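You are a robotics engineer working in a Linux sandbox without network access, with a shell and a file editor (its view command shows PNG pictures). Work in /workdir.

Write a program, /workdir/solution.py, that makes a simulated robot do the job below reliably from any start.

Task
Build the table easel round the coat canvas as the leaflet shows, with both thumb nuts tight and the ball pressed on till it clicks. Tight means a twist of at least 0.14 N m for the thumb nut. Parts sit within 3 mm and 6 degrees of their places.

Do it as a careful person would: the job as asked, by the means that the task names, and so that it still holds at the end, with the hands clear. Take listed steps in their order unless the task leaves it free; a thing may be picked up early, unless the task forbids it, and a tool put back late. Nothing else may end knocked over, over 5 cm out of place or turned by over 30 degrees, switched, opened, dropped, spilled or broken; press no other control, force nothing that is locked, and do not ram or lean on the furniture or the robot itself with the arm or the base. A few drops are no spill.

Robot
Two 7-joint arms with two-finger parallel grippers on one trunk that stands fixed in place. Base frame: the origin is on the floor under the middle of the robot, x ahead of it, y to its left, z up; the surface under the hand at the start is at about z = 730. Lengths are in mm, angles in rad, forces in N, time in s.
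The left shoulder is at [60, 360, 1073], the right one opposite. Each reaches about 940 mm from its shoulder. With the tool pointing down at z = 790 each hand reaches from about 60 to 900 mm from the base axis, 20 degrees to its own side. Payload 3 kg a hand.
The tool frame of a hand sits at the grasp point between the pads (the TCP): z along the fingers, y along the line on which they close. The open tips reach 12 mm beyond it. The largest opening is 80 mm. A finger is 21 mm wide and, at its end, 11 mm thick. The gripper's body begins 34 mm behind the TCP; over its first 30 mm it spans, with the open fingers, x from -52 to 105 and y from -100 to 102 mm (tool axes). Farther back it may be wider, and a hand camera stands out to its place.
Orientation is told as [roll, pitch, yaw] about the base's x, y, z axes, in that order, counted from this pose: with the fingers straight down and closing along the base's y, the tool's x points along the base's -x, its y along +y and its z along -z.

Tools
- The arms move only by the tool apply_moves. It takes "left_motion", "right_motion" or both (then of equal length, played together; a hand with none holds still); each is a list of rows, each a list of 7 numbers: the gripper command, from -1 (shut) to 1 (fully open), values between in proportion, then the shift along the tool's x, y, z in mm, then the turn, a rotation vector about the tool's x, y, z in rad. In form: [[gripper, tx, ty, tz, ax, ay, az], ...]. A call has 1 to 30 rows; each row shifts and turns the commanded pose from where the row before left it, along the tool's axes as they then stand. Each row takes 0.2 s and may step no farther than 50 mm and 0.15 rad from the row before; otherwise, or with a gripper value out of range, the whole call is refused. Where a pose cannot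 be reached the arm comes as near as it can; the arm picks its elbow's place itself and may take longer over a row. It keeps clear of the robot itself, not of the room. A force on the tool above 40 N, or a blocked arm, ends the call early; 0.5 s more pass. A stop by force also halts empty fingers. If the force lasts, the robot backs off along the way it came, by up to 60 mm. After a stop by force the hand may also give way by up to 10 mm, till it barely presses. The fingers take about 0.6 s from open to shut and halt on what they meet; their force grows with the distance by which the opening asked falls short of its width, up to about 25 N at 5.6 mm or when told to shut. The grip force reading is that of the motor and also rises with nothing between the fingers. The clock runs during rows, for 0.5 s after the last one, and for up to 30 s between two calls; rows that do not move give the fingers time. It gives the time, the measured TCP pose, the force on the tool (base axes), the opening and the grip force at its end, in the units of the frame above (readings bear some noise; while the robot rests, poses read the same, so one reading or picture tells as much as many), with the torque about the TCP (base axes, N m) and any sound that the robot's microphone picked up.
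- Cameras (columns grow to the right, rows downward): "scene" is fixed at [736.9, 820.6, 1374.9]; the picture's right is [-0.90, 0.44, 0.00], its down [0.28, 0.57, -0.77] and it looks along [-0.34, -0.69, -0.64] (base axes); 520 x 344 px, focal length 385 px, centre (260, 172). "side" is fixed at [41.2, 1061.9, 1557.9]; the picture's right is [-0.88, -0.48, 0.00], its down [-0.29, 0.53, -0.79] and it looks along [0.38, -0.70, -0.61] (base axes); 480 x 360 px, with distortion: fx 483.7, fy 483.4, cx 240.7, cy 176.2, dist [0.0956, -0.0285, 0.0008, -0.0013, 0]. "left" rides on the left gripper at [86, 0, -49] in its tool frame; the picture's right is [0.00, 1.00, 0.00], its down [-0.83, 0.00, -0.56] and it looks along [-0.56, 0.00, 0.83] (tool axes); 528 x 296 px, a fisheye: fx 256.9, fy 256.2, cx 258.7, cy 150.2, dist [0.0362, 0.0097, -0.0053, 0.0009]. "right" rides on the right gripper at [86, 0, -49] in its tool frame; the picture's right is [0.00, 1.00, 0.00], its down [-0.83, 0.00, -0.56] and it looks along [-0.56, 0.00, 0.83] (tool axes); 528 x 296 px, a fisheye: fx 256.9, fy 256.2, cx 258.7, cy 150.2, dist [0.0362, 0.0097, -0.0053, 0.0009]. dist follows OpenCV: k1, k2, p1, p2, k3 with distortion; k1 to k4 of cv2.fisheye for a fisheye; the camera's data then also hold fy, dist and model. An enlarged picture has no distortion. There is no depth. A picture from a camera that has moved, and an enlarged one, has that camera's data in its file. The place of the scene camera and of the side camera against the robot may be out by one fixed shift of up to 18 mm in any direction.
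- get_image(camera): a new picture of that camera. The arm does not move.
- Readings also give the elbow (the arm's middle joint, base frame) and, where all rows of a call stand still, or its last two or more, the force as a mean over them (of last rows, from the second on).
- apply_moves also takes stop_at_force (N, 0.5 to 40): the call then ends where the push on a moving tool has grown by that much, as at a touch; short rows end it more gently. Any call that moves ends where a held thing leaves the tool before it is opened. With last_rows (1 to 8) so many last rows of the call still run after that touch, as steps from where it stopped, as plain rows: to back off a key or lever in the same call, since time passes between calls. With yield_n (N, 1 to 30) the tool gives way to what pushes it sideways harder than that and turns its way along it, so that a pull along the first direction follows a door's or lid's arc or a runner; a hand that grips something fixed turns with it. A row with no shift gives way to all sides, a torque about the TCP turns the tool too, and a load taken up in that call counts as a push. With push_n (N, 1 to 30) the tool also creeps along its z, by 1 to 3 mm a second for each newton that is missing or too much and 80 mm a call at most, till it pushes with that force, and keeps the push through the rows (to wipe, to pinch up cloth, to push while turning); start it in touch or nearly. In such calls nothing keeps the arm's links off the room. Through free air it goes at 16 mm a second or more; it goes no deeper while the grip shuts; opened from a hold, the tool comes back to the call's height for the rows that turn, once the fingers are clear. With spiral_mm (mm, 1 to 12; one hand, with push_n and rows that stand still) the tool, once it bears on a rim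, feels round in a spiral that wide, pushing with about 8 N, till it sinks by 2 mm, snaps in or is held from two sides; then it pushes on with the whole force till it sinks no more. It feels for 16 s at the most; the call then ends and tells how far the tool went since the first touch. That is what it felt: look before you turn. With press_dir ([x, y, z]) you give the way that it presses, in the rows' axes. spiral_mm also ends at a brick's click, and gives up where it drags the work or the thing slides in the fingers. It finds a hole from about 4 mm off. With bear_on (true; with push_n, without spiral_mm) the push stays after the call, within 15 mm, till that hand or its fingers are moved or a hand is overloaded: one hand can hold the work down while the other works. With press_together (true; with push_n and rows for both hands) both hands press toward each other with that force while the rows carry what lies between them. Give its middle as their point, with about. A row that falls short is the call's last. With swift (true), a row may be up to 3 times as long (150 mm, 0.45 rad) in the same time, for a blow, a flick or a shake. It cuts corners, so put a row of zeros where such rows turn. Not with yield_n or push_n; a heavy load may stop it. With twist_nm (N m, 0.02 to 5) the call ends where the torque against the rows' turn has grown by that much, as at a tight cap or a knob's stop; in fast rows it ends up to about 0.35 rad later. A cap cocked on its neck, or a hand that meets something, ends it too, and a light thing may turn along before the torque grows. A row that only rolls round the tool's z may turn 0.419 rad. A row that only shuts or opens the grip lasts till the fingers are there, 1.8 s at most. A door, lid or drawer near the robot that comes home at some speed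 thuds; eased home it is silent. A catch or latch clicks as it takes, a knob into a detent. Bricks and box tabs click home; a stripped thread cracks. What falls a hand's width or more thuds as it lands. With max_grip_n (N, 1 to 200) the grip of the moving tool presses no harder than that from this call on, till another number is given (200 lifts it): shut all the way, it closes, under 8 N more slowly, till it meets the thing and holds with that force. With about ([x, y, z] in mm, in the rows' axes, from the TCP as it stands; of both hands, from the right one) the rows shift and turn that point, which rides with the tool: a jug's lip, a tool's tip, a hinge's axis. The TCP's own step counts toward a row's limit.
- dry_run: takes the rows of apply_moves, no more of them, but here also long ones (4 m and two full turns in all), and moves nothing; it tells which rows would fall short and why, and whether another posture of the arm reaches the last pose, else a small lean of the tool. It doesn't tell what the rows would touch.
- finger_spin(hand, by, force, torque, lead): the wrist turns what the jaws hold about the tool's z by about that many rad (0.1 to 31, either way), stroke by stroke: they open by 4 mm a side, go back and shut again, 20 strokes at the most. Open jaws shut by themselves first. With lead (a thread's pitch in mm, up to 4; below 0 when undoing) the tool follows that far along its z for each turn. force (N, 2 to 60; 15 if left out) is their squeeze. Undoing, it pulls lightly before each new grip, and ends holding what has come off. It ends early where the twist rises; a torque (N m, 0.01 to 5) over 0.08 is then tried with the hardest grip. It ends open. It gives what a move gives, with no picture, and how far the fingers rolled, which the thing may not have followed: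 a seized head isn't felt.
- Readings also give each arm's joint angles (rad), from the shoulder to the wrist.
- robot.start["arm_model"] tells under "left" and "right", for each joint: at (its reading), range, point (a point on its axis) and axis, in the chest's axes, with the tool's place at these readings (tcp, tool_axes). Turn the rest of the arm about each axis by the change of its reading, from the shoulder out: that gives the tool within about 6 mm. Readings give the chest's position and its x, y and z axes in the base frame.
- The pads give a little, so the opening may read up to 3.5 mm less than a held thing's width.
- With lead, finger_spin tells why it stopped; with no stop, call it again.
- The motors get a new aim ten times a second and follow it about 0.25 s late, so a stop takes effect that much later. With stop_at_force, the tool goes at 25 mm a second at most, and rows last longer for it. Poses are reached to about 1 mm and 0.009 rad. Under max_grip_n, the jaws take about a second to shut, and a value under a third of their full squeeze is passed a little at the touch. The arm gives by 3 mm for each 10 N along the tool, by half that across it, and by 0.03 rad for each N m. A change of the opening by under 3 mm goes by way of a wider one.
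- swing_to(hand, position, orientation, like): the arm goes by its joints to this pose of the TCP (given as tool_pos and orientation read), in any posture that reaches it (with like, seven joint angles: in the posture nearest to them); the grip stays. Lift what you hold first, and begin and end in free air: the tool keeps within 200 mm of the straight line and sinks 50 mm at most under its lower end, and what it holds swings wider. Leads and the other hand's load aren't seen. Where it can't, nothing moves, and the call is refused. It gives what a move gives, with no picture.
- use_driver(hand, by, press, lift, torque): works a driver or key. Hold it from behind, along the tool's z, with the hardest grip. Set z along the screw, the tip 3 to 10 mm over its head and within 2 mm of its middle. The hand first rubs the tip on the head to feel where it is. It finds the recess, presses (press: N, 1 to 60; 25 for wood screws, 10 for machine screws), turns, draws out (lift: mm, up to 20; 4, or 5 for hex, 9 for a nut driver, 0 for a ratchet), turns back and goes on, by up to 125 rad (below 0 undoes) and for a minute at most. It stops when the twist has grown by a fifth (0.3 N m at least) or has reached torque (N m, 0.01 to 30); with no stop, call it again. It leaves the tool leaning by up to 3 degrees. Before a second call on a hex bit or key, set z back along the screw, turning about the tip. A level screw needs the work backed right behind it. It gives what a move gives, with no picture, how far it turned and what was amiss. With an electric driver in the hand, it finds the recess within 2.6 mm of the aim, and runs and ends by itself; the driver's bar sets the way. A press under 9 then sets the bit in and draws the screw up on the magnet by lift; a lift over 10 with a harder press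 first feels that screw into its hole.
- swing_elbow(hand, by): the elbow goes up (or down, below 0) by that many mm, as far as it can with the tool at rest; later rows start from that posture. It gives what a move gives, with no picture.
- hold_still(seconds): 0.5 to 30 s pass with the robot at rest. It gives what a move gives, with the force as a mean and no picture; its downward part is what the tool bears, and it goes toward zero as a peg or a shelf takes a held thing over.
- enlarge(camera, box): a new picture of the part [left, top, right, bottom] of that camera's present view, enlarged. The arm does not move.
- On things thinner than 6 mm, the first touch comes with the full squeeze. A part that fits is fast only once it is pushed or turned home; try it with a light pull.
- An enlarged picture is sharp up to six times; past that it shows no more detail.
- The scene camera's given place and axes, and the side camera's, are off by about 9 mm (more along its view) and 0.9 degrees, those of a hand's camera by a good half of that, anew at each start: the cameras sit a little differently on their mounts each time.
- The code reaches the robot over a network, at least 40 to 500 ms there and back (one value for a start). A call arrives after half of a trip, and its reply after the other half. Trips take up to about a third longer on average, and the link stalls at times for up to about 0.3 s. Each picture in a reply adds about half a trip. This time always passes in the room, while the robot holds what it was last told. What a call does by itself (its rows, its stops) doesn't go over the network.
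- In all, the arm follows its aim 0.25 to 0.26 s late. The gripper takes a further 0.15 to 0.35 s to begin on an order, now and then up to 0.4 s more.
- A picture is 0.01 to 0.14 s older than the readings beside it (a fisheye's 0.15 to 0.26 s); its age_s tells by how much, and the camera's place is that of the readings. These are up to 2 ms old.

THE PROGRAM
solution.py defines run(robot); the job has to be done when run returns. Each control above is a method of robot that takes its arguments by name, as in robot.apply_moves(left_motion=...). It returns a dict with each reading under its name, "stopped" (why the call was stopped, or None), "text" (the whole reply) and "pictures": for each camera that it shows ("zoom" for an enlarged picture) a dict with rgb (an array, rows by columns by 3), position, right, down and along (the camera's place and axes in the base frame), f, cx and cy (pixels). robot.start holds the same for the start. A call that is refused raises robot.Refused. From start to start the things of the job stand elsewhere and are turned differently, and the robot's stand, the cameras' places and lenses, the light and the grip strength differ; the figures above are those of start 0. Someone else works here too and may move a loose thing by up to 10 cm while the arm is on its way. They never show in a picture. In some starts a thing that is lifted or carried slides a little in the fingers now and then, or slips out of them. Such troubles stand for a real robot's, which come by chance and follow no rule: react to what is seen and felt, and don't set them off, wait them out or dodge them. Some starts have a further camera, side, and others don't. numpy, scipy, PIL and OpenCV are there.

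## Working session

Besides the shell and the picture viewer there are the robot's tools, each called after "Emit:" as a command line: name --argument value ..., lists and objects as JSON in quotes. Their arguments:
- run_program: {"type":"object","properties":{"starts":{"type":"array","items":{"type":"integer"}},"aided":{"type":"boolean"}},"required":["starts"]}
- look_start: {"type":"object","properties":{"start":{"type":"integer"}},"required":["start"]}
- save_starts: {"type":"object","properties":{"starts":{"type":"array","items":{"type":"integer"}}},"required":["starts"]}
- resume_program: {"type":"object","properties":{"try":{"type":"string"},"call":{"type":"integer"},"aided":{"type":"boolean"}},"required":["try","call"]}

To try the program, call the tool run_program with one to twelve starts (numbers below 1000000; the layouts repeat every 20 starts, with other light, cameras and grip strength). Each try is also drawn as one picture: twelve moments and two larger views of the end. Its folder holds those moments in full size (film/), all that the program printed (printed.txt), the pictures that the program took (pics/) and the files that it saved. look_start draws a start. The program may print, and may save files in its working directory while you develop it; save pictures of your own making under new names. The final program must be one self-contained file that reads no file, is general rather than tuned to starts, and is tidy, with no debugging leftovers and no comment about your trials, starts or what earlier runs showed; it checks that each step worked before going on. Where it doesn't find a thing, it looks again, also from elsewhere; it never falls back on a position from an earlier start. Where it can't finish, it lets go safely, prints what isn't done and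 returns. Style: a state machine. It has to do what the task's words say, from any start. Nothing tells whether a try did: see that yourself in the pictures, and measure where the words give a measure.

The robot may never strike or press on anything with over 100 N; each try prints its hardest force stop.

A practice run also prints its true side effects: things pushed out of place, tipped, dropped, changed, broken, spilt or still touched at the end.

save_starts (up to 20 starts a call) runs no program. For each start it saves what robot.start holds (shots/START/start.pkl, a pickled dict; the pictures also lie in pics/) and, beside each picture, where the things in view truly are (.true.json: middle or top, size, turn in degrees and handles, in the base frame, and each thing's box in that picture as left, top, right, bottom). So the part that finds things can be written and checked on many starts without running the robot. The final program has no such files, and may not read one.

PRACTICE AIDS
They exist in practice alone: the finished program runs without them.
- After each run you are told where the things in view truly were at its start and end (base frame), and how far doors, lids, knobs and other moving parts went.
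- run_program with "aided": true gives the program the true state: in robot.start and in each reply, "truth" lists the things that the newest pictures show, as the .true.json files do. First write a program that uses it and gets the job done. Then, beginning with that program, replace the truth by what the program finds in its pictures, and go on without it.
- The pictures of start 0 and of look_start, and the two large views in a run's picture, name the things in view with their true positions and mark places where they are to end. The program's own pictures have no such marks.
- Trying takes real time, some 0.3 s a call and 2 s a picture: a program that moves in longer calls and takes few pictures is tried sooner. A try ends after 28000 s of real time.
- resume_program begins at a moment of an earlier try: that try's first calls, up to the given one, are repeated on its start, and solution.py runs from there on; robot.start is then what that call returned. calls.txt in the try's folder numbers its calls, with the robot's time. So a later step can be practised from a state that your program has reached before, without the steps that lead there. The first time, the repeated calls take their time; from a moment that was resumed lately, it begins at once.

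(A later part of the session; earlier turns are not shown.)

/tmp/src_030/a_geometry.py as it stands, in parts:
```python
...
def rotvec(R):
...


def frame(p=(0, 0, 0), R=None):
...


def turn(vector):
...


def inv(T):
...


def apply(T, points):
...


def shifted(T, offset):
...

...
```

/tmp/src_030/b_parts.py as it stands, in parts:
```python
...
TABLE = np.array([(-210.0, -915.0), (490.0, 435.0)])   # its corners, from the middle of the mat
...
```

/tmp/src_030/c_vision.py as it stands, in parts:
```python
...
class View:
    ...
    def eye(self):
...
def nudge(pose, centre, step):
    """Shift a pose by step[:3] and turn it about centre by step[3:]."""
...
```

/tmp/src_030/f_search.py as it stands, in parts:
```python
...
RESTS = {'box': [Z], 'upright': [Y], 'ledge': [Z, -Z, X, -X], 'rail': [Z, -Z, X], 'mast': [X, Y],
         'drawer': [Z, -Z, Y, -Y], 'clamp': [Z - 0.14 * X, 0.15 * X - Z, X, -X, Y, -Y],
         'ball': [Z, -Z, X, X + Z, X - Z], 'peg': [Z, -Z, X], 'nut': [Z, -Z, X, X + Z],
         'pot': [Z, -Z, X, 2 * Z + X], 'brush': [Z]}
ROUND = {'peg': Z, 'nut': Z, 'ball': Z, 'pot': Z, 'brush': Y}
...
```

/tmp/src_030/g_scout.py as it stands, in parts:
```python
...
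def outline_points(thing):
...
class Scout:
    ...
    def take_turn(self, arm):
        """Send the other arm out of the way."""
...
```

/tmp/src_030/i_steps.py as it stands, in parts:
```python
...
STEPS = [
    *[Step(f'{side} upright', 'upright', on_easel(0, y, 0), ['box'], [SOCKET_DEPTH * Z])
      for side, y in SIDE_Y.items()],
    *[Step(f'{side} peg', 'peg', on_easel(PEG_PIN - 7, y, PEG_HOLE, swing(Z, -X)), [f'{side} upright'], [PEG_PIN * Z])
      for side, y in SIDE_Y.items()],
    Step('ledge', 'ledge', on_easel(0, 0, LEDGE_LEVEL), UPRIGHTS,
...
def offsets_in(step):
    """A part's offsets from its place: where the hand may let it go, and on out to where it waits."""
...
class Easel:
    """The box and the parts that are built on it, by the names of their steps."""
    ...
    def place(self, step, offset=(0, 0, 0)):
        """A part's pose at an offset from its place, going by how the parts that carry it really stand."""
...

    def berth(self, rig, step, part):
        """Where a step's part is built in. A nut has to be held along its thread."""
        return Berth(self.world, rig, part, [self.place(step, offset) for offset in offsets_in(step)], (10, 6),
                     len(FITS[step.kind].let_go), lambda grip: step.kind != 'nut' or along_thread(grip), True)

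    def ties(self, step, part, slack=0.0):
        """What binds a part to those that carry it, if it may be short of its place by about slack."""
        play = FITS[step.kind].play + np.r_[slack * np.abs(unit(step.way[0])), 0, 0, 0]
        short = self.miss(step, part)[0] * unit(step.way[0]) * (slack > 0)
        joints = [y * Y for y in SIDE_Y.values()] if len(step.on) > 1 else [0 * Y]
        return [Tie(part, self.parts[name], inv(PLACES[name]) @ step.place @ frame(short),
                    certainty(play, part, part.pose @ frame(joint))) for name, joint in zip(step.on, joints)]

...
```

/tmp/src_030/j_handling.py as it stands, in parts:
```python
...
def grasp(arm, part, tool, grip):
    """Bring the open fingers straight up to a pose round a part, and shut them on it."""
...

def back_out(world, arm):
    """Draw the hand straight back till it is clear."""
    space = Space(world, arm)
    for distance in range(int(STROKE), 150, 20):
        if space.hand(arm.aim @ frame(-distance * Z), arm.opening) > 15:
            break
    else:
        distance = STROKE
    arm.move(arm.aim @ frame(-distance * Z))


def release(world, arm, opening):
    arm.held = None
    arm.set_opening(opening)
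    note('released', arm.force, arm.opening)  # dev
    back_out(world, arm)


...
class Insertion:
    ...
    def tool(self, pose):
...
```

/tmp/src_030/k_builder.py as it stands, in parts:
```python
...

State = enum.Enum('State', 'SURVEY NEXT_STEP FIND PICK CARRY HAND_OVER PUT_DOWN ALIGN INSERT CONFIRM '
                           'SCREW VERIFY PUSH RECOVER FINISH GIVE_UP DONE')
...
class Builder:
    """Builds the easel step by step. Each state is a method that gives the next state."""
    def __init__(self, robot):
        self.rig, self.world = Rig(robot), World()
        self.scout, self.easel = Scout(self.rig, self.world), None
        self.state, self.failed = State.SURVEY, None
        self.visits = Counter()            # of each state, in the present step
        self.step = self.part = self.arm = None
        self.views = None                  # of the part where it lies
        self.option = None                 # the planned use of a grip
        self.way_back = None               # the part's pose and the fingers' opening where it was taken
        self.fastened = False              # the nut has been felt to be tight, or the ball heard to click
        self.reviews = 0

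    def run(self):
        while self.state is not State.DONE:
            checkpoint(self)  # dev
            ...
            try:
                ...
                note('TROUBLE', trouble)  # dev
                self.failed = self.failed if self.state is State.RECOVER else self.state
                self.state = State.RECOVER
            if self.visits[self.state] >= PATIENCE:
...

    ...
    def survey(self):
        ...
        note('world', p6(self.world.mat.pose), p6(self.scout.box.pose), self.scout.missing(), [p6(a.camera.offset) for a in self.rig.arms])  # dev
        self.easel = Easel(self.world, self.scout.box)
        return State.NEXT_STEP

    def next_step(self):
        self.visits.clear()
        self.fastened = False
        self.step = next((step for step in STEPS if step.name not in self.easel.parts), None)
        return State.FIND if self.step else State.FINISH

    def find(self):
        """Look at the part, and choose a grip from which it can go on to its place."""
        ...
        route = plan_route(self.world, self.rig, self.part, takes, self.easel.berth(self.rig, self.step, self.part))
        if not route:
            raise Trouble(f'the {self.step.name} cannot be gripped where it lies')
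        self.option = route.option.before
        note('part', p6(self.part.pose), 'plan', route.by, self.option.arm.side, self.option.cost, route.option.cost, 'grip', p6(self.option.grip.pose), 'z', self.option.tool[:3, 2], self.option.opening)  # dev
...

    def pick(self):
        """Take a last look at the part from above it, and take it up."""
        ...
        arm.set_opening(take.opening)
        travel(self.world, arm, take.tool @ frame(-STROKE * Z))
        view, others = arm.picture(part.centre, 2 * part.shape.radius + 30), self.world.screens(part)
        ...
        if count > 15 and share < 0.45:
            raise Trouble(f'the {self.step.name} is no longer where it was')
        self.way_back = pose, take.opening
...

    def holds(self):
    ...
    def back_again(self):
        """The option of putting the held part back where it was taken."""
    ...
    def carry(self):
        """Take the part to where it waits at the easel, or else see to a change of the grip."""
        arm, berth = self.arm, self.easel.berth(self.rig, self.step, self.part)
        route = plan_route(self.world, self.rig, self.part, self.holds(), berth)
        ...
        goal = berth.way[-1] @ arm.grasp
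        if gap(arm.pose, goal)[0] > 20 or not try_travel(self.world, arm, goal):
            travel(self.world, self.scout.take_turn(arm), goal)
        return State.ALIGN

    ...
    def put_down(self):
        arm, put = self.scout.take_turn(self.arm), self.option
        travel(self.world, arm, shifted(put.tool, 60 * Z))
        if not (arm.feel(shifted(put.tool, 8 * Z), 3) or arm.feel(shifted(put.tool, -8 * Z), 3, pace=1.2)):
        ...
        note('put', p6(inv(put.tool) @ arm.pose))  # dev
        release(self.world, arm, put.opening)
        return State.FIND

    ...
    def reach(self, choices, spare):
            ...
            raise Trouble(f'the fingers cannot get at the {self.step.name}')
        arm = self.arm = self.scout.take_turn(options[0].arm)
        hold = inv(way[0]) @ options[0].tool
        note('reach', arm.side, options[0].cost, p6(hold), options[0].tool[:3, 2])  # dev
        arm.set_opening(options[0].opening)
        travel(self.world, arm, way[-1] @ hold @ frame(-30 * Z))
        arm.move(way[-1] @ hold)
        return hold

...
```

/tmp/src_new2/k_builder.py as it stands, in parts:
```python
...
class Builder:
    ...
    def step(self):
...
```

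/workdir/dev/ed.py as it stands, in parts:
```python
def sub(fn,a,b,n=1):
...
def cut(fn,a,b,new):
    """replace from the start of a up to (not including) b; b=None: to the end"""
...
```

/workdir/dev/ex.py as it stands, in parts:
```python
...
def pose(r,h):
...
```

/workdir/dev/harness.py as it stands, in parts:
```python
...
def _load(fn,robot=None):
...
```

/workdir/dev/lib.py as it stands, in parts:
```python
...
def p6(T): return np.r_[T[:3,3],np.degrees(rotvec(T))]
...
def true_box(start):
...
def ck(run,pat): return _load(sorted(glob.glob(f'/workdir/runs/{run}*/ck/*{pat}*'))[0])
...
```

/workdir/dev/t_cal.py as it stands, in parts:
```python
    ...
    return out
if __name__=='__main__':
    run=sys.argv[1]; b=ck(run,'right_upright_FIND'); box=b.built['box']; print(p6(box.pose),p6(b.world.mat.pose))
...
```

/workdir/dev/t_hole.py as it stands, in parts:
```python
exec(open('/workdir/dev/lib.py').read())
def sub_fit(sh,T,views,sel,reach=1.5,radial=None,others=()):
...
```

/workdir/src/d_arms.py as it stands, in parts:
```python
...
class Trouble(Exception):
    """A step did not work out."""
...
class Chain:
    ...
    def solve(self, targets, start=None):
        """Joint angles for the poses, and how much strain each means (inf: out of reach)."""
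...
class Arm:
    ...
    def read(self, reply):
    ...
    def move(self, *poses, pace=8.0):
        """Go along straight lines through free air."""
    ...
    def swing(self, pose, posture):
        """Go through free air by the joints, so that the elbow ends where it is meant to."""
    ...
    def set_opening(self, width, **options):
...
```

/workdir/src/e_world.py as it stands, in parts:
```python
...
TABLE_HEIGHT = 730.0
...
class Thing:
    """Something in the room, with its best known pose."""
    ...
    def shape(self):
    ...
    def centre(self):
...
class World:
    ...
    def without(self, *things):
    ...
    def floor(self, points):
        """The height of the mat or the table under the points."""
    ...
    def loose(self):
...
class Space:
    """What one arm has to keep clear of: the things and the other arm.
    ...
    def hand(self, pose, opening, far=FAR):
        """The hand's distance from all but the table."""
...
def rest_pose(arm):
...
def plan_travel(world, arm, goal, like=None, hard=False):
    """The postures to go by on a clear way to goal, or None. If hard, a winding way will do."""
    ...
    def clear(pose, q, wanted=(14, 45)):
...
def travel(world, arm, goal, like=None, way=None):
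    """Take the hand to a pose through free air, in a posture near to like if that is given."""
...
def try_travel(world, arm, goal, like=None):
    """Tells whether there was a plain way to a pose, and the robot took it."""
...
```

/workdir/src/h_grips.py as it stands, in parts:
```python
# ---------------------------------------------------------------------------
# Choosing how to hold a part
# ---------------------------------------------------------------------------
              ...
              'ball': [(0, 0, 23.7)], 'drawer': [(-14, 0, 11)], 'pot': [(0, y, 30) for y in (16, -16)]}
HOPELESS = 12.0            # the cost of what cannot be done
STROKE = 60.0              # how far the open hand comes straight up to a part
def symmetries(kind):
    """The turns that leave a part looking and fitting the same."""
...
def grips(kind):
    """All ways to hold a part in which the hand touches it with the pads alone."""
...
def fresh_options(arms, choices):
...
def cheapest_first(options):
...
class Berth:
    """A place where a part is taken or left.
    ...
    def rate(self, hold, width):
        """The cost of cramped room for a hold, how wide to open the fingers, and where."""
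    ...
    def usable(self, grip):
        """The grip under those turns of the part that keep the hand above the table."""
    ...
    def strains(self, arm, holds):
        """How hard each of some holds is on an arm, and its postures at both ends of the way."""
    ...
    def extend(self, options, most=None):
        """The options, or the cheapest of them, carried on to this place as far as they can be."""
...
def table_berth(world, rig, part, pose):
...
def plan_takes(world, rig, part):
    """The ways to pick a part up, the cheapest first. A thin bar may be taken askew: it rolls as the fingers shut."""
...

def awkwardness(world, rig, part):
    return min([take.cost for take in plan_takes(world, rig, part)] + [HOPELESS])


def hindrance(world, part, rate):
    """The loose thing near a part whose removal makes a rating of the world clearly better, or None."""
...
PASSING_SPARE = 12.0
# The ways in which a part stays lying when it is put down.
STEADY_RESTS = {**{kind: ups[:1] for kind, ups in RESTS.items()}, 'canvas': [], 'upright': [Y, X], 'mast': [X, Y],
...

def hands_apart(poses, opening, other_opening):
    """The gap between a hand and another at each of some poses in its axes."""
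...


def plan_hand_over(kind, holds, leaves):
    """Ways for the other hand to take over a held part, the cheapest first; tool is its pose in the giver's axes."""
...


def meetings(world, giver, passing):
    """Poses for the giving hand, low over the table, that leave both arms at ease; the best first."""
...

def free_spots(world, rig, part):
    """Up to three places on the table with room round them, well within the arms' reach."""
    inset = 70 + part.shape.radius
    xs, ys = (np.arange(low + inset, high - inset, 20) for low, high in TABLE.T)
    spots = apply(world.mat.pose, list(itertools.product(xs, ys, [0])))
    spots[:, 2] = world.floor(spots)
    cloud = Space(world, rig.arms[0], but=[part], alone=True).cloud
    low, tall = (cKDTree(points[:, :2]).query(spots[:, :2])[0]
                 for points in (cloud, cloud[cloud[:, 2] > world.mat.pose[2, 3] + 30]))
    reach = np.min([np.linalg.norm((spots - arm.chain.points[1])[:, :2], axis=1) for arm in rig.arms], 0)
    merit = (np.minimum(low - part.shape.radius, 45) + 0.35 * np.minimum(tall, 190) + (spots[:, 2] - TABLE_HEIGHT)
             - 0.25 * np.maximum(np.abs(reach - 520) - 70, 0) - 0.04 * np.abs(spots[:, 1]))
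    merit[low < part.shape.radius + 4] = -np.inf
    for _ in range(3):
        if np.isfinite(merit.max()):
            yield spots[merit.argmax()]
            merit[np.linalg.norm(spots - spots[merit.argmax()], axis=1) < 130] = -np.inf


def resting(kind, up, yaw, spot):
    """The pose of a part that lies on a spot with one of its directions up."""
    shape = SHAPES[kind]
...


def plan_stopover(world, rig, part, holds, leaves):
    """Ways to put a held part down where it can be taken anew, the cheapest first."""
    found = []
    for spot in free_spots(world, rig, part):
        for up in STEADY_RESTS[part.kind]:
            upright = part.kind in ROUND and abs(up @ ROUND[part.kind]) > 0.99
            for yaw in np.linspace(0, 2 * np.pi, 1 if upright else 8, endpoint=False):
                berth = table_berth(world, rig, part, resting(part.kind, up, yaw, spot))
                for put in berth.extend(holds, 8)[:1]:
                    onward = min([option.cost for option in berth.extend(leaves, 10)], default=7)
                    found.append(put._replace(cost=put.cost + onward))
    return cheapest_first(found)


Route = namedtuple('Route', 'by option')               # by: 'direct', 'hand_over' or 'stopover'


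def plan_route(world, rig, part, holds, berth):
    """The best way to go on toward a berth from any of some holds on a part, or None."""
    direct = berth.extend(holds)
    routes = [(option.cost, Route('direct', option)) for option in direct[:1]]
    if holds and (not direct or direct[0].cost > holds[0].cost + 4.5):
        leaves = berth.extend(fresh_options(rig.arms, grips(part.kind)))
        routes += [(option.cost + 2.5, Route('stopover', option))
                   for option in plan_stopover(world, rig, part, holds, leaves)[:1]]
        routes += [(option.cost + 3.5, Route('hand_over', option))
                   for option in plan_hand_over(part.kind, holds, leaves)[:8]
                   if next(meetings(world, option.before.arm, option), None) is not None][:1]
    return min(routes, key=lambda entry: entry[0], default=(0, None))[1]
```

```bash
cd /workdir && cat > /tmp/e.py <<'E'
exec(open('/workdir/dev/ed.py').read())
cut('h_grips.py','def awkwardness','# ---------------------------------------------------------------------------\n# Changing the grip','''def awkwardness(world, rig, part):
    return min([take.cost for take in plan_takes(world, rig, part)] + [HOPELESS])


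''')
sub('h_grips.py','HOPELESS = 12.0 ','HOPELESS = 30.0 ')
cut('h_grips.py',"# The ways in which a part stays lying","def hands_apart",'''# The directions that may point up when a part is put down, each with a cost.
STEADY_RESTS = {**{kind: [(ups[0], 0)] for kind, ups in RESTS.items()}, 'canvas': [(Z, 0)],
                'upright': [(Y, 0), (X, 0)], 'mast': [(X, 0), (Y, 0.2)], 'rail': [(Z, 0), (X, 0.5)],
                'peg': [(X, 0), (Z, 5)], 'nut': [(Z, 0), (-Z, 0.5)]}


''')
cut('h_grips.py',"def free_spots","def resting",'''def free_spots(world, rig, part):
    """Up to three places on the table with room round them, well within the arms' reach and not before the box."""
    radius, box = part.shape.radius, next(thing for thing in world.things if thing.kind == 'box')
    xs, ys = (np.arange(low + 70 + radius, high - 70 - radius, 20) for low, high in TABLE.T)
    spots = apply(world.mat.pose, list(itertools.product(xs, ys, [0])))
    spots[:, 2] = world.floor(spots)
    cloud = Space(world, rig.arms[0], but=[part], alone=True).cloud
    low, tall = (cKDTree(points[:, :2]).query(spots[:, :2])[0]
                 for points in (cloud, cloud[cloud[:, 2] > world.mat.pose[2, 3] + 30]))
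    reach = np.min([np.linalg.norm((spots - arm.chain.points[1])[:, :2], axis=1) for arm in rig.arms], 0)
    merit = (np.minimum(low - radius, 120 if part.kind == 'canvas' else 45) + 0.35 * np.minimum(tall, 190)
             + (spots[:, 2] - TABLE_HEIGHT) - 0.25 * np.maximum(np.abs(reach - 520) - 70, 0)
             - 0.04 * np.abs(spots[:, 1]) - 30 * (np.abs(spots[:, 1] - box.centre[1]) < 100 + radius))
    merit[low < radius + 4] = -np.inf
    for _ in range(3):
        if np.isfinite(merit.max()):
            yield spots[merit.argmax()]
            merit[np.linalg.norm(spots - spots[merit.argmax()], axis=1) < 130] = -np.inf


''')
cut('h_grips.py',"def plan_stopover",None,'''def plan_stopover(world, rig, part, holds, leaves):
    """Ways to put a held part down where it can be taken anew, the cheapest first."""
    found = []
    for spot, (up, cost) in itertools.product(free_spots(world, rig, part), STEADY_RESTS[part.kind]):
        yaws = np.arange(8) * np.pi / 4
        if part.kind == 'canvas':
            yaws = (0, -0.5, 0.5)
        elif part.kind in ROUND and abs(up @ ROUND[part.kind]) > 0.99:
            yaws = (0,)
        for yaw in yaws:
            berth = table_berth(world, rig, part, resting(part.kind, up, yaw, spot))
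            for put in berth.extend(holds, 8)[:1]:
                if not found or put.cost + cost + leaves[0].cost < found[0].cost:
                    onward = min([option.cost for option in berth.extend(leaves, 10)], default=7)
                    found = cheapest_first([*found, put._replace(cost=put.cost + cost + onward)])
    return found


Route = namedtuple('Route', 'cost by option')          # by: 'direct', 'hand_over', 'stopover' or None


def plan_route(world, rig, part, holds, berth):
    """The best way to go on toward a berth from any of some holds on a part; with no berth, to set it aside."""
    direct = berth.extend(holds) if berth else []
    routes = [Route(HOPELESS, None, None), *[Route(option.cost, 'direct', option) for option in direct[:1]]]
    if holds and (not direct or direct[0].cost > holds[0].cost + 4.5):
        leaves = fresh_options(rig.arms, grips(part.kind))
        leaves = berth.extend(leaves) if berth else cheapest_first(leaves)
        if leaves:
            routes += [Route(option.cost + 2.5, 'stopover', option)
                       for option in plan_stopover(world, rig, part, holds, leaves)[:1]]
        if leaves and berth:
            routes += [Route(option.cost + 3.5, 'hand_over', option)
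                       for option in plan_hand_over(part.kind, holds, leaves)[:8]
                       if next(meetings(world, option.before.arm, option), None) is not None][:1]
    return min(routes, key=lambda route: route.cost)


def hindrance(world, points, movable, cost, plan):
    """The thing near some points whose removal lets plan find a clearly cheaper route, or None."""
    tree = cKDTree(points)
    distances = {thing: tree.query(apply(thing.pose, thing.shape.cloud))[0].min() - thing.centre[2] + points[:, 2].min()
                 for thing in movable}
    near = sorted((thing for thing in movable if distances[thing] < 130), key=distances.get)[:3]
    for gone in [[thing] for thing in near] + [near] * (len(near) > 1):
        if plan(world.without(*gone)).cost < cost - 3.5:
            return gone[0]
    return None
''')
sub('i_steps.py','''    def berth(self, rig, step, part):
        """Where a step's part is built in. A nut has to be held along its thread."""
        return Berth(self.world, rig''','''    def berth(self, world, rig, step, part):
        """Where a step's part is built in. A nut has to be held along its thread."""
        return Berth(world, rig''')
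sub('i_steps.py','''    def ties(self, step''','''    def shuts_in(self, rig, part):
        """Whether the easel will be in the way of taking a loose part up, by the time of its turn."""
        turn_of_part = max(i for i, step in enumerate(STEPS) if step.kind == part.kind)
        now, then = (self.world.without(*self.world.loose()) for _ in range(2))
        then.things += [Thing(step.kind, self.box.pose @ step.place) for step in STEPS[:turn_of_part]]
        later = awkwardness(then, rig, part)
        return later > 3 and later > awkwardness(now, rig, part) + 2

    def ties(self, step''')
# ---- handling
cut('j_handling.py','def back_out','def release','''def back_out(world, arm):
    """Draw the hand straight back till it is clear, or as far as the arm reaches."""
    space = Space(world, arm)
    poses = np.array([arm.aim @ frame(-distance * Z) for distance in (20, 40, STROKE, 80, 100, 120, 140)])
    poses = poses[:max(np.cumprod(arm.chain.solve(poses, arm.q)[1] < 5).sum(), 1)]
    arm.move(next((pose for pose in poses[2:] if space.hand(pose, arm.opening) > 15), poses[:3][-1]))


''')
# ---- builder
B='k_builder.py'
sub(B,"'SURVEY NEXT_STEP FIND","'SURVEY FORESEE NEXT_STEP FIND")
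sub(B,"""        self.option = None                 # the planned use of a grip
""","""        self.option = None                 # the planned use of a grip
        self.errands = []                  # parts that are only to be set aside, the last one first
        self.set_aside = []                # in the present step
""")
sub(B,"""                self.failed = self.failed if self.state is State.RECOVER else self.state
""","""                if self.state is not State.RECOVER:
                    self.failed = self.state
                if self.option and self.state not in (State.FIND, State.VERIFY, State.RECOVER):
                    self.option.arm.snags.append(self.option.tool)
""")
sub(B,"""        self.easel = Easel(self.world, self.scout.box)
        return State.NEXT_STEP
""","""        self.easel = Easel(self.world, self.scout.box)
        return State.FORESEE

    def foresee(self):
        \"\"\"Parts that the growing easel would shut in are to be set aside first.\"\"\"
        self.errands = [part for part in self.world.loose() if self.easel.shuts_in(self.rig, part)]
        note('errands', [(t.kind, t.centre) for t in self.errands])  # dev
        return State.NEXT_STEP
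""")
sub(B,"""        self.fastened = False
        self.step = next(""","""        self.fastened, self.option, self.set_aside = False, None, []
        for arm in self.rig.arms:
            arm.snags = []
        self.step = next(""")
cut(B,"    def find(self):","        self.option = route.option.before",'''    def berth(self, world):
        return None if self.errands else self.easel.berth(world, self.rig, self.step, self.part)

    def plan_from_table(self, world):
        return plan_route(world, self.rig, self.part, plan_takes(world, self.rig, self.part), self.berth(world))

    def find(self):
        """Look at the part, and choose a grip from which it can go on; what is in the way is set aside first."""
        wanted = self.errands[-1] if self.errands else Thing(self.step.kind, self.place())
        part, self.views = self.scout.find(wanted.kind, wanted.centre)
        self.part = part
        route = self.plan_from_table(self.world)
        if route.cost > 7:
            points = [outline_points(part)]
            if not self.errands:
                points += [apply(self.place(offset), part.shape.vertices) for offset in offsets_in(self.step)]
            movable = [thing for thing in self.world.loose() if thing not in (part, *self.errands, *self.set_aside)]
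            thing = hindrance(self.world, np.vstack(points), movable, route.cost, self.plan_from_table)
            note('hindrance', route.cost, thing and thing.kind)  # dev
            if thing:
                self.errands.append(thing)
                return State.FIND
        if not route.by:
            if self.errands:
                return self.end_errand()
            raise Trouble(f'the {self.step.name} cannot be gripped where it lies')
''')
sub(B,'''    def pick(self):''','''    def end_errand(self):
        self.set_aside += [self.part, self.errands.pop()]
        self.visits.clear()
        return State.FIND

    def pick(self):''')
sub(B,"travel(self.world, arm, take.tool @ frame(-STROKE * Z))","travel(self.world, arm, take.tool @ frame(-STROKE * Z), take.posture)")
sub(B,"raise Trouble(f'the {self.step.name} is no longer where it was')","raise Trouble(f'the {part.kind} is no longer where it was')")
sub(B,"arm, berth = self.arm, self.easel.berth(self.rig, self.step, self.part)","arm, berth = self.arm, self.berth(self.world)")
sub(B,"""        if not route:
            self.option = self.back_again()""","""        if not route.by:
            self.option = self.back_again()""")
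sub(B,"""not try_travel(self.world, arm, goal):
            travel(self.world, self.scout.take_turn(arm), goal)""","""not try_travel(self.world, arm, goal, arm.q):
            travel(self.world, self.scout.take_turn(arm), goal, self.option.posture)""")
sub(B,"travel(self.world, arm, shifted(put.tool, 60 * Z))","travel(self.world, arm, shifted(put.tool, 60 * Z), put.posture)")
sub(B,"""        release(self.world, arm, put.opening)
        return State.FIND""","""        release(self.world, arm, put.opening)
        return self.end_errand() if self.errands else State.FIND""")
sub(B,"""        arm = self.arm = self.scout.take_turn(options[0].arm)
        hold = inv(way[0]) @ options[0].tool
        note('reach', arm.side, options[0].cost, p6(hold), options[0].tool[:3, 2])  # dev
        arm.set_opening(options[0].opening)
        travel(self.world, arm, way[-1] @ hold @ frame(-30 * Z))
""","""        option = self.option = options[0]
        arm = self.arm = self.scout.take_turn(option.arm)
        hold = inv(way[0]) @ option.tool
        note('reach', arm.side, option.cost, p6(hold), option.tool[:3, 2])  # dev
        arm.set_opening(option.opening)
        travel(self.world, arm, way[-1] @ hold @ frame(-30 * Z), option.posture)
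""")
E
python3 /tmp/e.py && python3 build.py dev && cat > dev/t_plan.py <<'E'
"""offline rehearsal of the plans (grips, routes, travel) on a surveyed world: t_plan.py RUN [RUN...]"""
exec(open('/workdir/dev/lib.py').read())
cv2.setNumThreads(1)
def note(*a): pass
def flat(w,part):
    if part.kind=='canvas': return
    up=part.pose[2,:3]
    c=[u for u in (*np.eye(3),*-np.eye(3)) if u@up>0.995]
    T=part.pose
    if c and part.kind!='clamp': T=nudge(part.pose,part.centre,np.r_[0,0,0,rotvec(swing(part.pose[:3,:3]@c[0],Z))])
    lift=w.lift(part.shape,T); part.pose=shifted(T,-lift*Z) if lift<4 else T
def put(arm,pose,q): arm.pose=arm.aim=pose; arm.q=q
def go(w,arm,goal,like,tag):
    t=time.time(); way=plan_travel(w,arm,goal,like); how=''
    if not way: way=plan_travel(w,arm,goal,like,True); how='RRT'
    if not way: print('     NO WAY',tag); q=arm.chain.solve(goal,like)[0][0]
    else: q=way[-1]
    if how and way: print('     RRT',tag,len(way),f'{time.time()-t:.0f}s')
    put(arm,goal,q)
def rehearse(b,only=None):
    w,rig=b.world,b.rig
    for a in rig.arms:
        a.chain.middle=(a.chain.low+a.chain.high)/2; a.snags=[]; a.held=None; put(a,rest_pose(a),a.chain.solve(rest_pose(a))[0][0])
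    for t in w.loose(): flat(w,t)
    b.easel=E=Easel(w,b.scout.box); b.set_aside=[]
    def find(kind,near):
        return min([t for t in w.loose() if t.kind==kind],key=lambda t:np.linalg.norm(t.centre-near)),None
    b.scout.find=find
    t=time.time(); b.foresee(); print('  errands',[(t.kind,t.centre.round(0)) for t in b.errands],f'{time.time()-t:.0f}s',flush=True)
    for st in STEPS:
        b.step=st; b.set_aside=[]; place=E.box.pose@st.place
        if not [t for t in w.loose() if t.kind==st.kind]: print('  no',st.kind); E.parts[st.name]=Thing(st.kind,place); continue
        for k in range(8):
            t=time.time(); last={}; orig=Builder.plan_from_table
            def spy(world):
                r=orig(b,world); last.setdefault('r',r); return r
            b.plan_from_table=spy
            try: s=b.find()
            except Trouble as e: print('  FAIL',st.name,b.part.centre,b.part.pose[:3,2],flush=True); break
            r=last['r']; part=b.part
            if s is State.FIND: print(f'   {part.kind} cost {r.cost:.1f} -> errands',[t.kind for t in b.errands],f'{time.time()-t:.0f}s',flush=True); continue
            L=r.option; p=L.before; arm=p.arm
            if r.cost>3.5 or r.by!='direct' or VERB: print(f'  {st.name:15s} {part.kind} {time.time()-t:.0f}s {r.by[:4]} {arm.side[0]} {p.cost:.1f}/{r.cost:.1f} at',p.grip.pose[:3,3].round(0),'z',p.tool[:3,2].round(1),'->',L.tool[:3,3].round(0),'z',L.tool[:3,2].round(1),L.stop,flush=True)
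            arm.opening=p.opening; go(w,arm,p.tool@frame(-STROKE*Z),p.posture,'take')
            T=shifted(p.tool,60*Z); put(arm,T,arm.chain.solve(T,p.posture)[0][0]); arm.held=part; arm.opening=p.grip.width
            if r.by=='hand_over':
                go(w,arm,next(meetings(w,arm,L)),None,'meet'); arm.held=None; put(arm,rest_pose(arm),arm.chain.solve(rest_pose(arm))[0][0]); break
            if r.by=='stopover':
                best=None
                for up,_ in STEADY_RESTS[part.kind]:
                    for S in symmetries(part.kind):
                        P=L.tool@inv(S@p.grip.pose)
                        if (P[:3,:3]@up)[2]>0.999 and best is None: best=P,S@p.grip.pose
                part.pose,arm.grasp=best; go(w,arm,shifted(L.tool,60*Z),L.posture,'put')
            else:
                berth=b.berth(w); arm.grasp=inv(berth.way[0])@L.tool; go(w,arm,berth.way[-1]@arm.grasp,L.posture,'carry')
                part.pose=place; T=berth.way[L.stop]@arm.grasp@frame(-STROKE*Z); put(arm,T,arm.chain.solve(T,L.posture)[0][0])
            arm.held=None; arm.opening=L.opening; go(w,arm,rest_pose(arm),None,'park')
            if r.by=='direct': break
            if b.errands: b.end_errand()
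        part=b.part; part.pose=place; part.built_in=True; E.parts[st.name]=part
VERB='-v' in sys.argv
if __name__=='__main__':
  for s in sys.argv[1:]:
    if s[0]=='-': continue
    b=ck(s,'_FIND'); t=time.time()
    print('start',s,b.scout.box.pose[:3,3],flush=True); rehearse(b); print(f'  total {time.time()-t:.0f}s')
E
(OPENBLAS_NUM_THREADS=1 python3 dev/t_plan.py 030_start3 030_start15 > /tmp/p1.txt 2>&1 & OPENBLAS_NUM_THREADS=1 python3 dev/t_plan.py 030_start10 030_start5 > /tmp/p2.txt 2>&1; wait); cat /tmp/p1.txt /tmp/p2.txt
```

```text
2973 lines
start 030_start3 [637.44 129.63 738.23]
  errands [] 23s
   peg cost 8.5 -> errands ['canvas'] 20s
  right peg       canvas 3s stop r 0.8/4.2 at [  0.  25. 139.] z [ 0. -0. -1.] -> [ 592. -423.  869.] z [ 0.  0. -1.] 0
  FAIL left thumb nut [ 640.74 -234.03  741.71] [-0.02 -1.    0.  ]
  ball            ball 7s hand r 1.1/5.8 at [2. 0. 5.] z [ 0.2  0.  -1. ] -> [0. 0. 8.] z [-0.3  0.  -0.9] 0
  brush           brush 4s dire l 1.2/3.6 at [ 0. -7.  9.] z [ 0.   0.2 -1. ] -> [575. 147. 794.] z [ 0.6  0.2 -0.8] 3
  total 94s
start 030_start15 [737.22 130.54 737.81]
  errands [] 11s
  FAIL right peg [847.46  40.31 746.49] [ 0.6  -0.79 -0.15]
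  left peg        peg 77s stop r 2.8/7.5 at [-13.   0.  20.] z [-0.1  0.2 -1. ] -> [616. -95. 755.] z [ 0.  0. -1.] 0
  FAIL right thumb nut [ 524.92 -191.21  745.3 ] [-0.13  0.05  0.99]
   nut cost 10.7 -> errands ['pot'] 5s
  left thumb nut  pot 2s stop r 0.1/2.7 at [ 0.  0. 21.] z [-0.   0.4 -0.9] -> [ 572. -132.  758.] z [ 0.  0. -1.] 0
  left thumb nut  nut 2s stop r 0.7/10.7 at [ 0.  0. 14.] z [-0.  0. -1.] -> [ 643. -282.  743.] z [ 0.  0. -1.] 0
  left thumb nut  nut 8s stop r 0.7/10.7 at [ 0.  0. 14.] z [ 0.  0. -1.] -> [ 643. -282.  743.] z [ 0.  0. -1.] 0
  left thumb nut  nut 8s stop r 0.7/10.7 at [ 0.  0. 14.] z [ 0.  0. -1.] -> [ 643. -282.  743.] z [ 0.  0. -1.] 0
  left thumb nut  nut 7s stop r 0.7/10.7 at [ 0.  0. 14.] z [ 0.  0. -1.] -> [ 643. -282.  743.] z [ 0.  0. -1.] 0
  left thumb nut  nut 7s stop r 0.7/10.7 at [ 0.  0. 14.] z [ 0.  0. -1.] -> [ 643. -282.  743.] z [ 0.  0. -1.] 0
  left thumb nut  nut 8s stop r 0.7/10.7 at [ 0.  0. 14.] z [ 0.  0. -1.] -> [ 643. -282.  743.] z [ 0.  0. -1.] 0
  clamp           clamp 0s dire r 1.5/5.0 at [-13.   0.  16.] z [ 0.2  0.4 -0.9] -> [782. 131. 999.] z [ 0.5  0.  -0.8] 0
  brush           brush 3s dire r 1.2/3.6 at [ 0. -7. -7.] z [-0. -0. -1.] -> [676. 148. 792.] z [ 0.6  0.  -0.8] 3
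  total 167s
start 030_start10 [687.71  80.47 737.96]
  errands [] 20s
   peg cost 30.0 -> errands ['canvas'] 16s
  left peg        canvas 3s stop r 0.8/4.2 at [  0. -25. 139.] z [ 0. -0. -1.] -> [ 579. -616.  869.] z [ 0.  0. -1.] 0
  left peg        peg 16s hand r 1.0/5.6 at [7. 0. 5.] z [ 0.3  0.3 -0.9] -> [36.  0. -0.] z [-0.9 -0.  -0.5] 0
  left thumb nut  nut 2s stop r 1.0/5.9 at [ 0.  0. 17.] z [-0.1 -0.4 -0.9] -> [ 533. -172.  755.] z [-0.6 -0.2 -0.8] 0
  ball            ball 7s hand r 0.5/5.1 at [-0.  0.  7.] z [-0.1 -0.2 -1. ] -> [-0. -0.  5.] z [ 0.   0.3 -0.9] 0
   drawer cost 30.0 -> errands ['pot'] 3s
  drawer          pot 2s stop l 0.1/2.6 at [ 0.  0. 21.] z [ 0.  0. -1.] -> [642. 358. 759.] z [ 0.  0. -1.] 0
  brush           brush 3s dire r 1.5/3.8 at [ 0. -7. -7.] z [ 0. -0. -1.] -> [627.  98. 792.] z [ 0.6  0.  -0.8] 3
  total 97s
start 030_start5 [587.32 180.32 738.29]
  errands [] 14s
   peg cost 30.0 -> errands ['canvas'] 3s
  right peg       canvas 4s stop r 0.8/4.2 at [  0.  25. 139.] z [ 0. -0. -1.] -> [ 522. -433.  869.] z [ 0.  0. -1.] 0
  right peg       peg 2s dire l 3.0/3.7 at [10.  0. 39.] z [ 0.2 -0.3 -0.9] -> [592. 135. 827.] z [ 0.2 -0.5 -0.9] 1
  head rail       rail 7s hand l 0.5/5.5 at [ 6. 25.  9.] z [-0.1 -0.2 -1. ] -> [-58.  -5.  16.] z [ 0.5  0.9 -0.1] 0
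  FAIL right thumb nut [ 721.87 -137.98  741.74] [ 1.    0.07 -0.  ]
  brush           brush 4s dire l 1.2/3.6 at [ 0. -7.  9.] z [ 0.   0.2 -1. ] -> [525. 198. 794.] z [ 0.6  0.2 -0.8] 3
  total 62s
```

```bash
cd /workdir && cat > /tmp/a.py <<'E'
import sys; sys.argv=['x']
exec(open('/workdir/dev/t_plan.py').read())
def upto(run,name):
    b=ck(run,'_FIND'); w,rig=b.world,b.rig
    for a in rig.arms:
        a.chain.middle=(a.chain.low+a.chain.high)/2; a.snags=[]; a.held=None; put(a,rest_pose(a),a.chain.solve(rest_pose(a))[0][0])
    for t in w.loose(): flat(w,t)
    b.easel=E=Easel(w,b.scout.box); b.errands=[]; b.set_aside=[]
    for st in STEPS:
        place=E.box.pose@st.place
        part=min([t for t in w.loose() if t.kind==st.kind],key=lambda t:np.linalg.norm(t.centre-place[:3,3]))
        b.step,b.part=st,part
        if st.name==name: return b
        part.pose=place; part.built_in=True; E.parts[st.name]=part
def opts(L,n=5): return f'{len(L)} '+' '.join(f'[{o.arm.side[0]} {o.cost:.1f} w{o.grip.width:.0f} z{o.tool[:3,2].round(1)}]' for o in L[:n])
E
cp /tmp/a.py dev/t_upto.py; cat > /tmp/a.py <<'E'
exec(open('/workdir/dev/t_upto.py').read())
for run,name in (('030_start3','left thumb nut'),('030_start5','right thumb nut'),('030_start15','right thumb nut'),('030_start15','left thumb nut')):
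    b=upto(run,name); w,rig,part=b.world,b.rig,b.part
    takes=plan_takes(w,rig,part); B=b.berth(w); leaves=B.extend(fresh_options(rig.arms,grips('nut')))
    print(run,name,part.centre,part.pose[:3,2],[(t.kind,t.centre.round(0)) for t in w.loose() if np.linalg.norm(t.centre-part.centre)<130 and t is not part])
    print('  takes',opts(takes)); print('  leaves',opts(leaves,8))
    if leaves:
        print('  stop',opts(plan_stopover(w,rig,part,takes,leaves))); print('  hand',opts(plan_hand_over('nut',takes,leaves)))
    else:
        for g in filter(along_thread,grips('nut')):
          H=B.usable(g)
          for arm in rig.arms:
            s,near,far=B.strains(arm,H); r=np.array([B.rate(h,g.width)[0] for h in H]); print('   ',arm.side,g.pose[:3,3],s.round(1),r.round(1))
E
python3 /tmp/a.py
```

```text
030_start3 left thumb nut [ 640.74 -234.03  741.71] [-0.02 -1.    0.  ] []
  takes 32 [r 0.6 w23 z[ 0.   0.6 -0.8]] [r 0.7 w23 z[ 0.   0.5 -0.9]] [r 0.7 w23 z[ 0.   0.5 -0.9]] [r 1.1 w23 z[ 0.   0.5 -0.9]] [r 1.1 w23 z[ 0.   0.5 -0.9]]
  leaves 3 [l 1.5 w23 z[-0.1 -0.  -1. ]] [l 1.9 w23 z[-0.1 -0.  -1. ]] [l 2.2 w23 z[-0.1 -0.  -1. ]]
  stop 0 
  hand 0 
030_start5 right thumb nut [ 721.87 -137.98  741.74] [ 1.    0.07 -0.  ] [('canvas', array([670., -95., 812.]))]
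  takes 6 [r 0.9 w23 z[-0.3 -0.  -0.9]] [r 1.2 w23 z[-0.3 -0.  -0.9]] [r 2.2 w23 z[-0.3 -0.  -0.9]] [r 2.9 w23 z[-0.2  0.2 -1. ]] [r 3.3 w23 z[-0.4  0.2 -0.9]]
  leaves 8 [l 1.4 w23 z[-0.1 -0.  -1. ]] [l 1.5 w23 z[-0.1 -0.  -1. ]] [l 1.7 w23 z[-0.1 -0.  -1. ]] [r 2.1 w23 z[-0.1 -0.  -1. ]] [r 2.1 w23 z[-0.1 -0.  -1. ]] [r 2.1 w23 z[-0.1 -0.  -1. ]] [l 2.2 w23 z[-0.1 -0.  -1. ]] [r 2.9 w23 z[-0.1 -0.  -1. ]]
  stop 0 
  hand 0 
030_start15 right thumb nut [ 524.92 -191.21  745.3 ] [-0.13  0.05  0.99] [('pot', array([ 635., -232.,  750.])), ('nut', array([ 559., -277.,  736.]))]
  takes 57 [r 0.5 w23 z[ 0.2 -0.2 -1. ]] [r 0.5 w23 z[ 0.2 -0.4 -0.9]] [r 0.6 w23 z[ 0.3 -0.5 -0.8]] [r 0.6 w23 z[ 0.2 -0.2 -1. ]] [r 0.6 w23 z[ 0.1 -0.1 -1. ]]
  leaves 0 
    left [ 0.  0. 10.] [inf inf inf inf inf inf inf inf inf inf inf inf inf inf inf inf inf inf inf inf inf inf inf inf] [inf inf inf inf inf inf 1.6 inf inf inf inf inf inf inf inf inf inf inf 1.6 inf inf inf inf inf]
    right [ 0.  0. 10.] [inf inf inf inf inf inf inf inf inf inf inf inf inf inf inf inf inf inf inf inf inf inf inf inf] [inf inf inf inf inf inf 1.6 inf inf inf inf inf inf inf inf inf inf inf 1.6 inf inf inf inf inf]
    left [ 0.   0.  13.5] [inf inf inf inf inf inf inf inf inf inf inf inf inf inf inf inf inf inf inf inf inf inf inf inf] [1.7 1.7 1.7 1.7 1.7 1.7 1.3 1.7 1.7 1.7 1.7 1.7 1.7 1.7 1.7 1.7 1.7 1.7 1.3 1.7 1.7 1.7 1.7 1.7]
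    right [ 0.   0.  13.5] [inf inf inf inf inf inf inf inf inf inf inf inf inf inf inf inf inf inf inf inf inf inf inf inf] [1.7 1.7 1.7 1.7 1.7 1.7 1.3 1.7 1.7 1.7 1.7 1.7 1.7 1.7 1.7 1.7 1.7 1.7 1.3 1.7 1.7 1.7 1.7 1.7]
    left [ 0.  0. 16.] [inf inf inf inf inf inf inf inf inf inf inf inf inf inf inf inf inf inf inf inf inf inf inf inf] [0.6 0.6 0.6 0.6 0.6 0.6 0.5 0.6 0.6 0.6 0.6 0.6 0.6 0.6 0.6 0.6 0.6 0.6 0.5 0.6 0.6 0.6 0.6 0.6]
    right [ 0.  0. 16.] [inf inf inf inf inf inf inf inf inf inf inf inf inf inf inf inf inf inf inf inf inf inf inf inf] [0.6 0.6 0.6 0.6 0.6 0.6 0.5 0.6 0.6 0.6 0.6 0.6 0.6 0.6 0.6 0.6 0.6 0.6 0.5 0.6 0.6 0.6 0.6 0.6]
    left [ 0.  0. 18.] [inf inf inf inf inf inf inf inf inf inf inf inf inf inf inf inf inf inf inf inf inf inf inf inf] [0.2 0.2 0.2 0.2 0.2 0.2 0.1 0.2 0.2 0.2 0.2 0.2 0.2 0.2 0.2 0.2 0.2 0.2 0.1 0.2 0.2 0.2 0.2 0.2]
    right [ 0.  0. 18.] [inf inf inf inf inf inf inf inf inf inf inf inf inf inf inf inf inf inf inf inf inf inf inf inf] [0.2 0.2 0.2 0.2 0.2 0.2 0.1 0.2 0.2 0.2 0.2 0.2 0.2 0.2 0.2 0.2 0.2 0.2 0.1 0.2 0.2 0.2 0.2 0.2]
030_start15 left thumb nut [ 558.6  -277.41  736.49] [ 0. -0.  1.] [('pot', array([ 635., -232.,  750.]))]
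  takes 45 [r 0.7 w23 z[-0.  0. -1.]] [r 0.7 w23 z[-0.2 -0.  -1. ]] [r 0.7 w23 z[-0.2 -0.  -1. ]] [r 0.8 w23 z[-0.3 -0.1 -0.9]] [r 0.8 w23 z[-0.3 -0.  -0.9]]
  leaves 3 [l 1.9 w23 z[-0.1 -0.  -1. ]] [l 2.2 w23 z[-0.1 -0.  -1. ]] [l 2.7 w23 z[-0.1 -0.  -1. ]]
  stop 2 [r 8.2 w23 z[ 0.  0. -1.]] [r 8.2 w23 z[ 0.  0. -1.]]
  hand 0 
```

```bash
cd /workdir && cat > /tmp/a.py <<'E'
exec(open('/workdir/dev/t_upto.py').read())
f=sorted(glob.glob(f'/workdir/runs/030_start15/ck/*peg_RECOVER*'))[0]
b=_load(f); rig=b.rig; part=b.part
for a in rig.arms: a.chain.middle=(a.chain.low+a.chain.high)/2; a.snags=[]
for tag,w in (('as is',b.world),('no loose',b.world.without(*b.world.loose())),('bare',b.world.without(*[t for t in b.world.things if t.kind not in('mat','room','leaflet','box')])),('nobox',b.world.without(*[t for t in b.world.things if t.kind not in('mat','room','leaflet')]))):
    print(tag,opts(plan_takes(w,rig,part)))
    B=table_berth(w,rig,part,part.pose)
    H=[(g,h) for g in grips('peg') for h in B.usable(g)]
    tools=np.array([part.pose@h for g,h in H]); r=np.array([B.rate(h,g.width)[0] for g,h in H])
    for arm in rig.arms:
        s=B.strains(arm,np.array([h for g,h in H]))[0]
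        print('   ',arm.side,'usable',len(H),'ik',np.isfinite(s).sum(),'room',np.isfinite(r).sum(),'both',np.isfinite(r+s).sum())
        if tag=='bare':
          for i in np.argsort(s)[:8]: print('      ',round(s[i],1),H[i][0].width,tools[i][:3,2],tools[i][:3,0],round(B.space.hand(tools[i],H[i][0].width+7),1))
for s in range(20): print(s,true_box(s),end='; ')
E
python3 /tmp/a.py
```

```text
as is 0 
    left usable 328 ik 17 room 3 both 0
    right usable 328 ik 3 room 3 both 0
no loose 0 
    left usable 328 ik 17 room 3 both 0
    right usable 328 ik 3 room 3 both 0
bare 0 
    left usable 328 ik 17 room 5 both 0
       0.0 5.2 [ 0.25 -0.43 -0.87] [-0.4   0.77 -0.5 ] -20.6
       0.1 5.2 [ 0.32 -0.56 -0.77] [ 0.35 -0.68  0.64] -26.8
       0.1 5.2 [ 0.32 -0.56 -0.77] [ 0.35 -0.68  0.64] -28.1
       0.1 12.7 [ 0.32 -0.56 -0.77] [ 0.35 -0.68  0.64] -20.3
       0.1 12.7 [ 0.32 -0.56 -0.77] [ 0.35 -0.68  0.64] -21.6
       0.2 39 [ 0.64  0.34 -0.69] [0.61 0.33 0.72] -28.5
       0.3 12.7 [ 0.32 -0.56 -0.77] [ 0.35 -0.68  0.64] -15.7
       0.3 12.7 [ 0.32 -0.56 -0.77] [ 0.35 -0.68  0.64] -17.0
    right usable 328 ik 3 room 5 both 0
       0.7 39 [ 0.64  0.34 -0.69] [0.61 0.33 0.72] -28.5
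       1.2 39 [ 0.52  0.28 -0.81] [-0.71 -0.38 -0.59] -22.7
       1.2 39 [ 0.52  0.28 -0.81] [0.71 0.38 0.59] -23.3
       inf 39 [ 0.32  0.17 -0.93] [0.82 0.44 0.36] -15.3
       inf 39 [-0.14 -0.07 -0.99] [-0.87 -0.46  0.15] 1.7
       inf 39 [ 0.09  0.05 -0.99] [-0.88 -0.47 -0.11] -6.4
       inf 39 [ 0.32  0.17 -0.93] [-0.82 -0.44 -0.36] -14.6
       inf 39 [-0.21 -0.11 -0.97] [ 0.86  0.46 -0.24] -7.1
nobox 19 [l 2.4 w5 z[ 0.3 -0.6 -0.8]] [l 2.4 w13 z[ 0.3 -0.6 -0.8]] [l 2.8 w13 z[ 0.2 -0.4 -0.9]] [l 2.9 w13 z[ 0.3 -0.6 -0.8]] [l 3.0 w13 z[ 0.3 -0.6 -0.8]]
    left usable 328 ik 17 room 98 both 17
    right usable 328 ik 3 room 98 both 3
0 [587.5 180.  738. ]; 1 [737.5 -20.  738. ]; 2 [687.5 -20.  738. ]; 3 [637.5 130.  738. ]; 4 [687.5  80.  738. ]; 5 [587.5 180.  738. ]; 6 [687.5  80.  738. ]; 7 [687.5 130.  738. ]; 8 [687.5 -70.  738. ]; 9 [537.5 -20.  738. ]; 10 [687.5  80.  738. ]; 11 [687.5  80.  738. ]; 12 [537.5  30.  738. ]; 13 [637.5 -20.  738. ]; 14 [637.5  80.  738. ]; 15 [737.5 130.  738. ]; 16 [637.5  30.  738. ]; 17 [687.5 130.  738. ]; 18 [537.5  80.  738. ]; 19 [537.5 -20.  738. ]; 
```

```bash
cd /workdir && grep -h "finger_spin" runs/02[0-8]*/replies.txt | tail -4 | cut -c1-1200; grep -h "apply_moves" runs/030_start2/replies.txt | tail -1 | cut -c1-900
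```

```text
381 finger_spin {'hand': 'right', 'by': 31.0, 'force': 15.0, 'torque': 0.2, 'lead': 1.0} clock: 941.3 | left_tool_pos: [473.4, 205.5, 1093.5] | left_orientation: [0.0, -0.377, -0.419] | left_ft_force: [-0.2, -0.8, 0.0] | left_mean force: [0.03, -0.12, 0.19] | left_moment: [-0.01, -0.02, 0.0] | left_opening: 36.3 | left_grip_force: 0.0 | left_joint angles: [0.368, -0.52, -0.016, 2.651, 0.026, 0.635, -0.084] | right_tool_pos: [639.7, 129.2, 949.4] | right_orientation: [0.101, -0.122, 2.393] | right_ft_force: [-0.4, 0.1, 0.0] | right_mean force: [0.06, -0.14, -0.09] | right_moment: [0.02, -0.01, -0.01] | right_opening: 35.5 | right_grip_force: 0.1 | right_joint angles: [0.449, 0.983, 0.445, 0.911, -0.257, 1.421, -1.616] | fingers rolled: 8.029 | strokes: 8
429 finger_spin {'hand': 'left', 'by': 31.0, 'force': 15.0, 'torque': 0.2, 'lead': 1.0} clock: 1086.0 | left_tool_pos: [640.9, 229.6, 951.1] | left_orientation: [0.076, -0.138, 2.636] | left_ft_force: [0.7, 0.0, 0.2] | left_mean force: [-0.06, -0.05, -0.01] | left_moment: [0.04, 0.0, 0.01] | left_opening: 34.9 | left_grip_force: 0.1 | left_joint angles: [-0.274, 0.405, 0.534, 1.878, -0.19, 1.073, -3.299] | right_tool_pos: [503.5, 73.3, 1061.3] | right_orientation: [0.0, -0.59, 0.848] | right_ft_force: [-0.1, -0.4, 0.3] | right_mean force: [0.13, 0.1, 0.1] | right_moment: [-0.01, 0.02, 0.02] | right_opening: 39.5 | right_grip_force: 0.1 | right_joint angles: [0.86, 0.038, -0.079, 2.278, 0.159, 0.239, -0.206] | fingers rolled: 18.85 | strokes: 7
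434 finger_spin {'hand': 'left', 'by': 31.0, 'force': 15.0, 'torque': 0.2, 'lead': 1.0} clock: 1148.9 | left_tool_pos: [639.1, 229.8, 948.0] | left_orientation: [0.07, -0.138, 2.63] | left_ft_force: [-0.6, 0.2, 0.3] | left_mean force: [0.34, -0.15, -0.04] | left_moment: [-0.02, 0.01, -0.01] | left_opening: 35.0 | left_grip_force: 0.0 | left_joint angles: [-0.302, 0.41, 0.564, 1.888, -0.209, 1.065, -3.29] | right_tool_pos: [503.5, 73.3, 1061.3] | right_orientation: [0.0, -0.59, 0.848] | right_ft_force: [0.5, 0.2, -1.2] | right_mean force: [-0.05, -0.13, -0.13] | right_moment: [0.0, -0.01, 0.02] | right_opening: 39.5 | right_grip_force: 0.2 | right_joint angles: [0.859, 0.038, -0.077, 2.278, 0.159, 0.239, -0.206] | fingers rolled: 15.708 | strokes: 6
439 finger_spin {'hand': 'left', 'by': 31.0, 'force': 15.0, 'torque': 0.2, 'lead': 1.0} clock: 1186.4 | left_tool_pos: [639.6, 230.3, 947.6] | left_orientation: [-0.114, -0.098, -2.361] | left_ft_force: [-0.3, 0.2, -0.6] | left_mean force: [0.05, -0.16, 0.23] | left_moment: [-0.04, -0.02, 0.03] | left_opening: 35.9 | left_grip_force: 0.1 | left_joint angles: [-0.136, 0.377, 0.382, 1.894, -0.133, 1.051, -2.059] | right_tool_pos: [503.5, 73.3, 1061.3] | right_orientation: [0.0, -0.59, 0.848] | right_ft_force: [0.0, -0.3, -0.9] | right_mean force: [0.01, 0.01, -0.1] | right_moment: [-0.01, -0.03, 0.01] | right_opening: 39.5 | right_grip_force: 0.0 | right_joint angles: [0.859, 0.038, -0.075, 2.278, 0.159, 0.239, -0.206] | fingers rolled: 4.904 | strokes: 4 | stopped: the twist at the wrist rose to the torque asked for
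284 apply_moves {'left_motion': '8 rows'} clock: 491.9 | left_tool_pos: [775.1, 234.5, 822.7] | left_orientation: [0.025, 0.246, 1.567] | left_ft_force: [0.6, -0.3, -0.2] | left_moment: [0.0, -0.02, 0.0] | left_opening: 25.4 | left_grip_force: 0.1 | left_joint angles: [0.122, 0.862, 0.009, 1.422, 0.314, 0.878, 1.487] | right_tool_pos: [340.2, -449.8, 1149.8] | right_orientation: [0.0, 0.0, -0.002] | right_ft_force: [0.0, 0.3, -0.1] | right_moment: [-0.02, -0.03, -0.06] | right_opening: 80.0 | right_grip_force: 0.0 | right_joint angles: [-0.293, -0.862, -0.014, 2.606, -0.01, 1.398, -0.298] | left joints allow a turn about the tool's z of: [5.76, -0.698]
```

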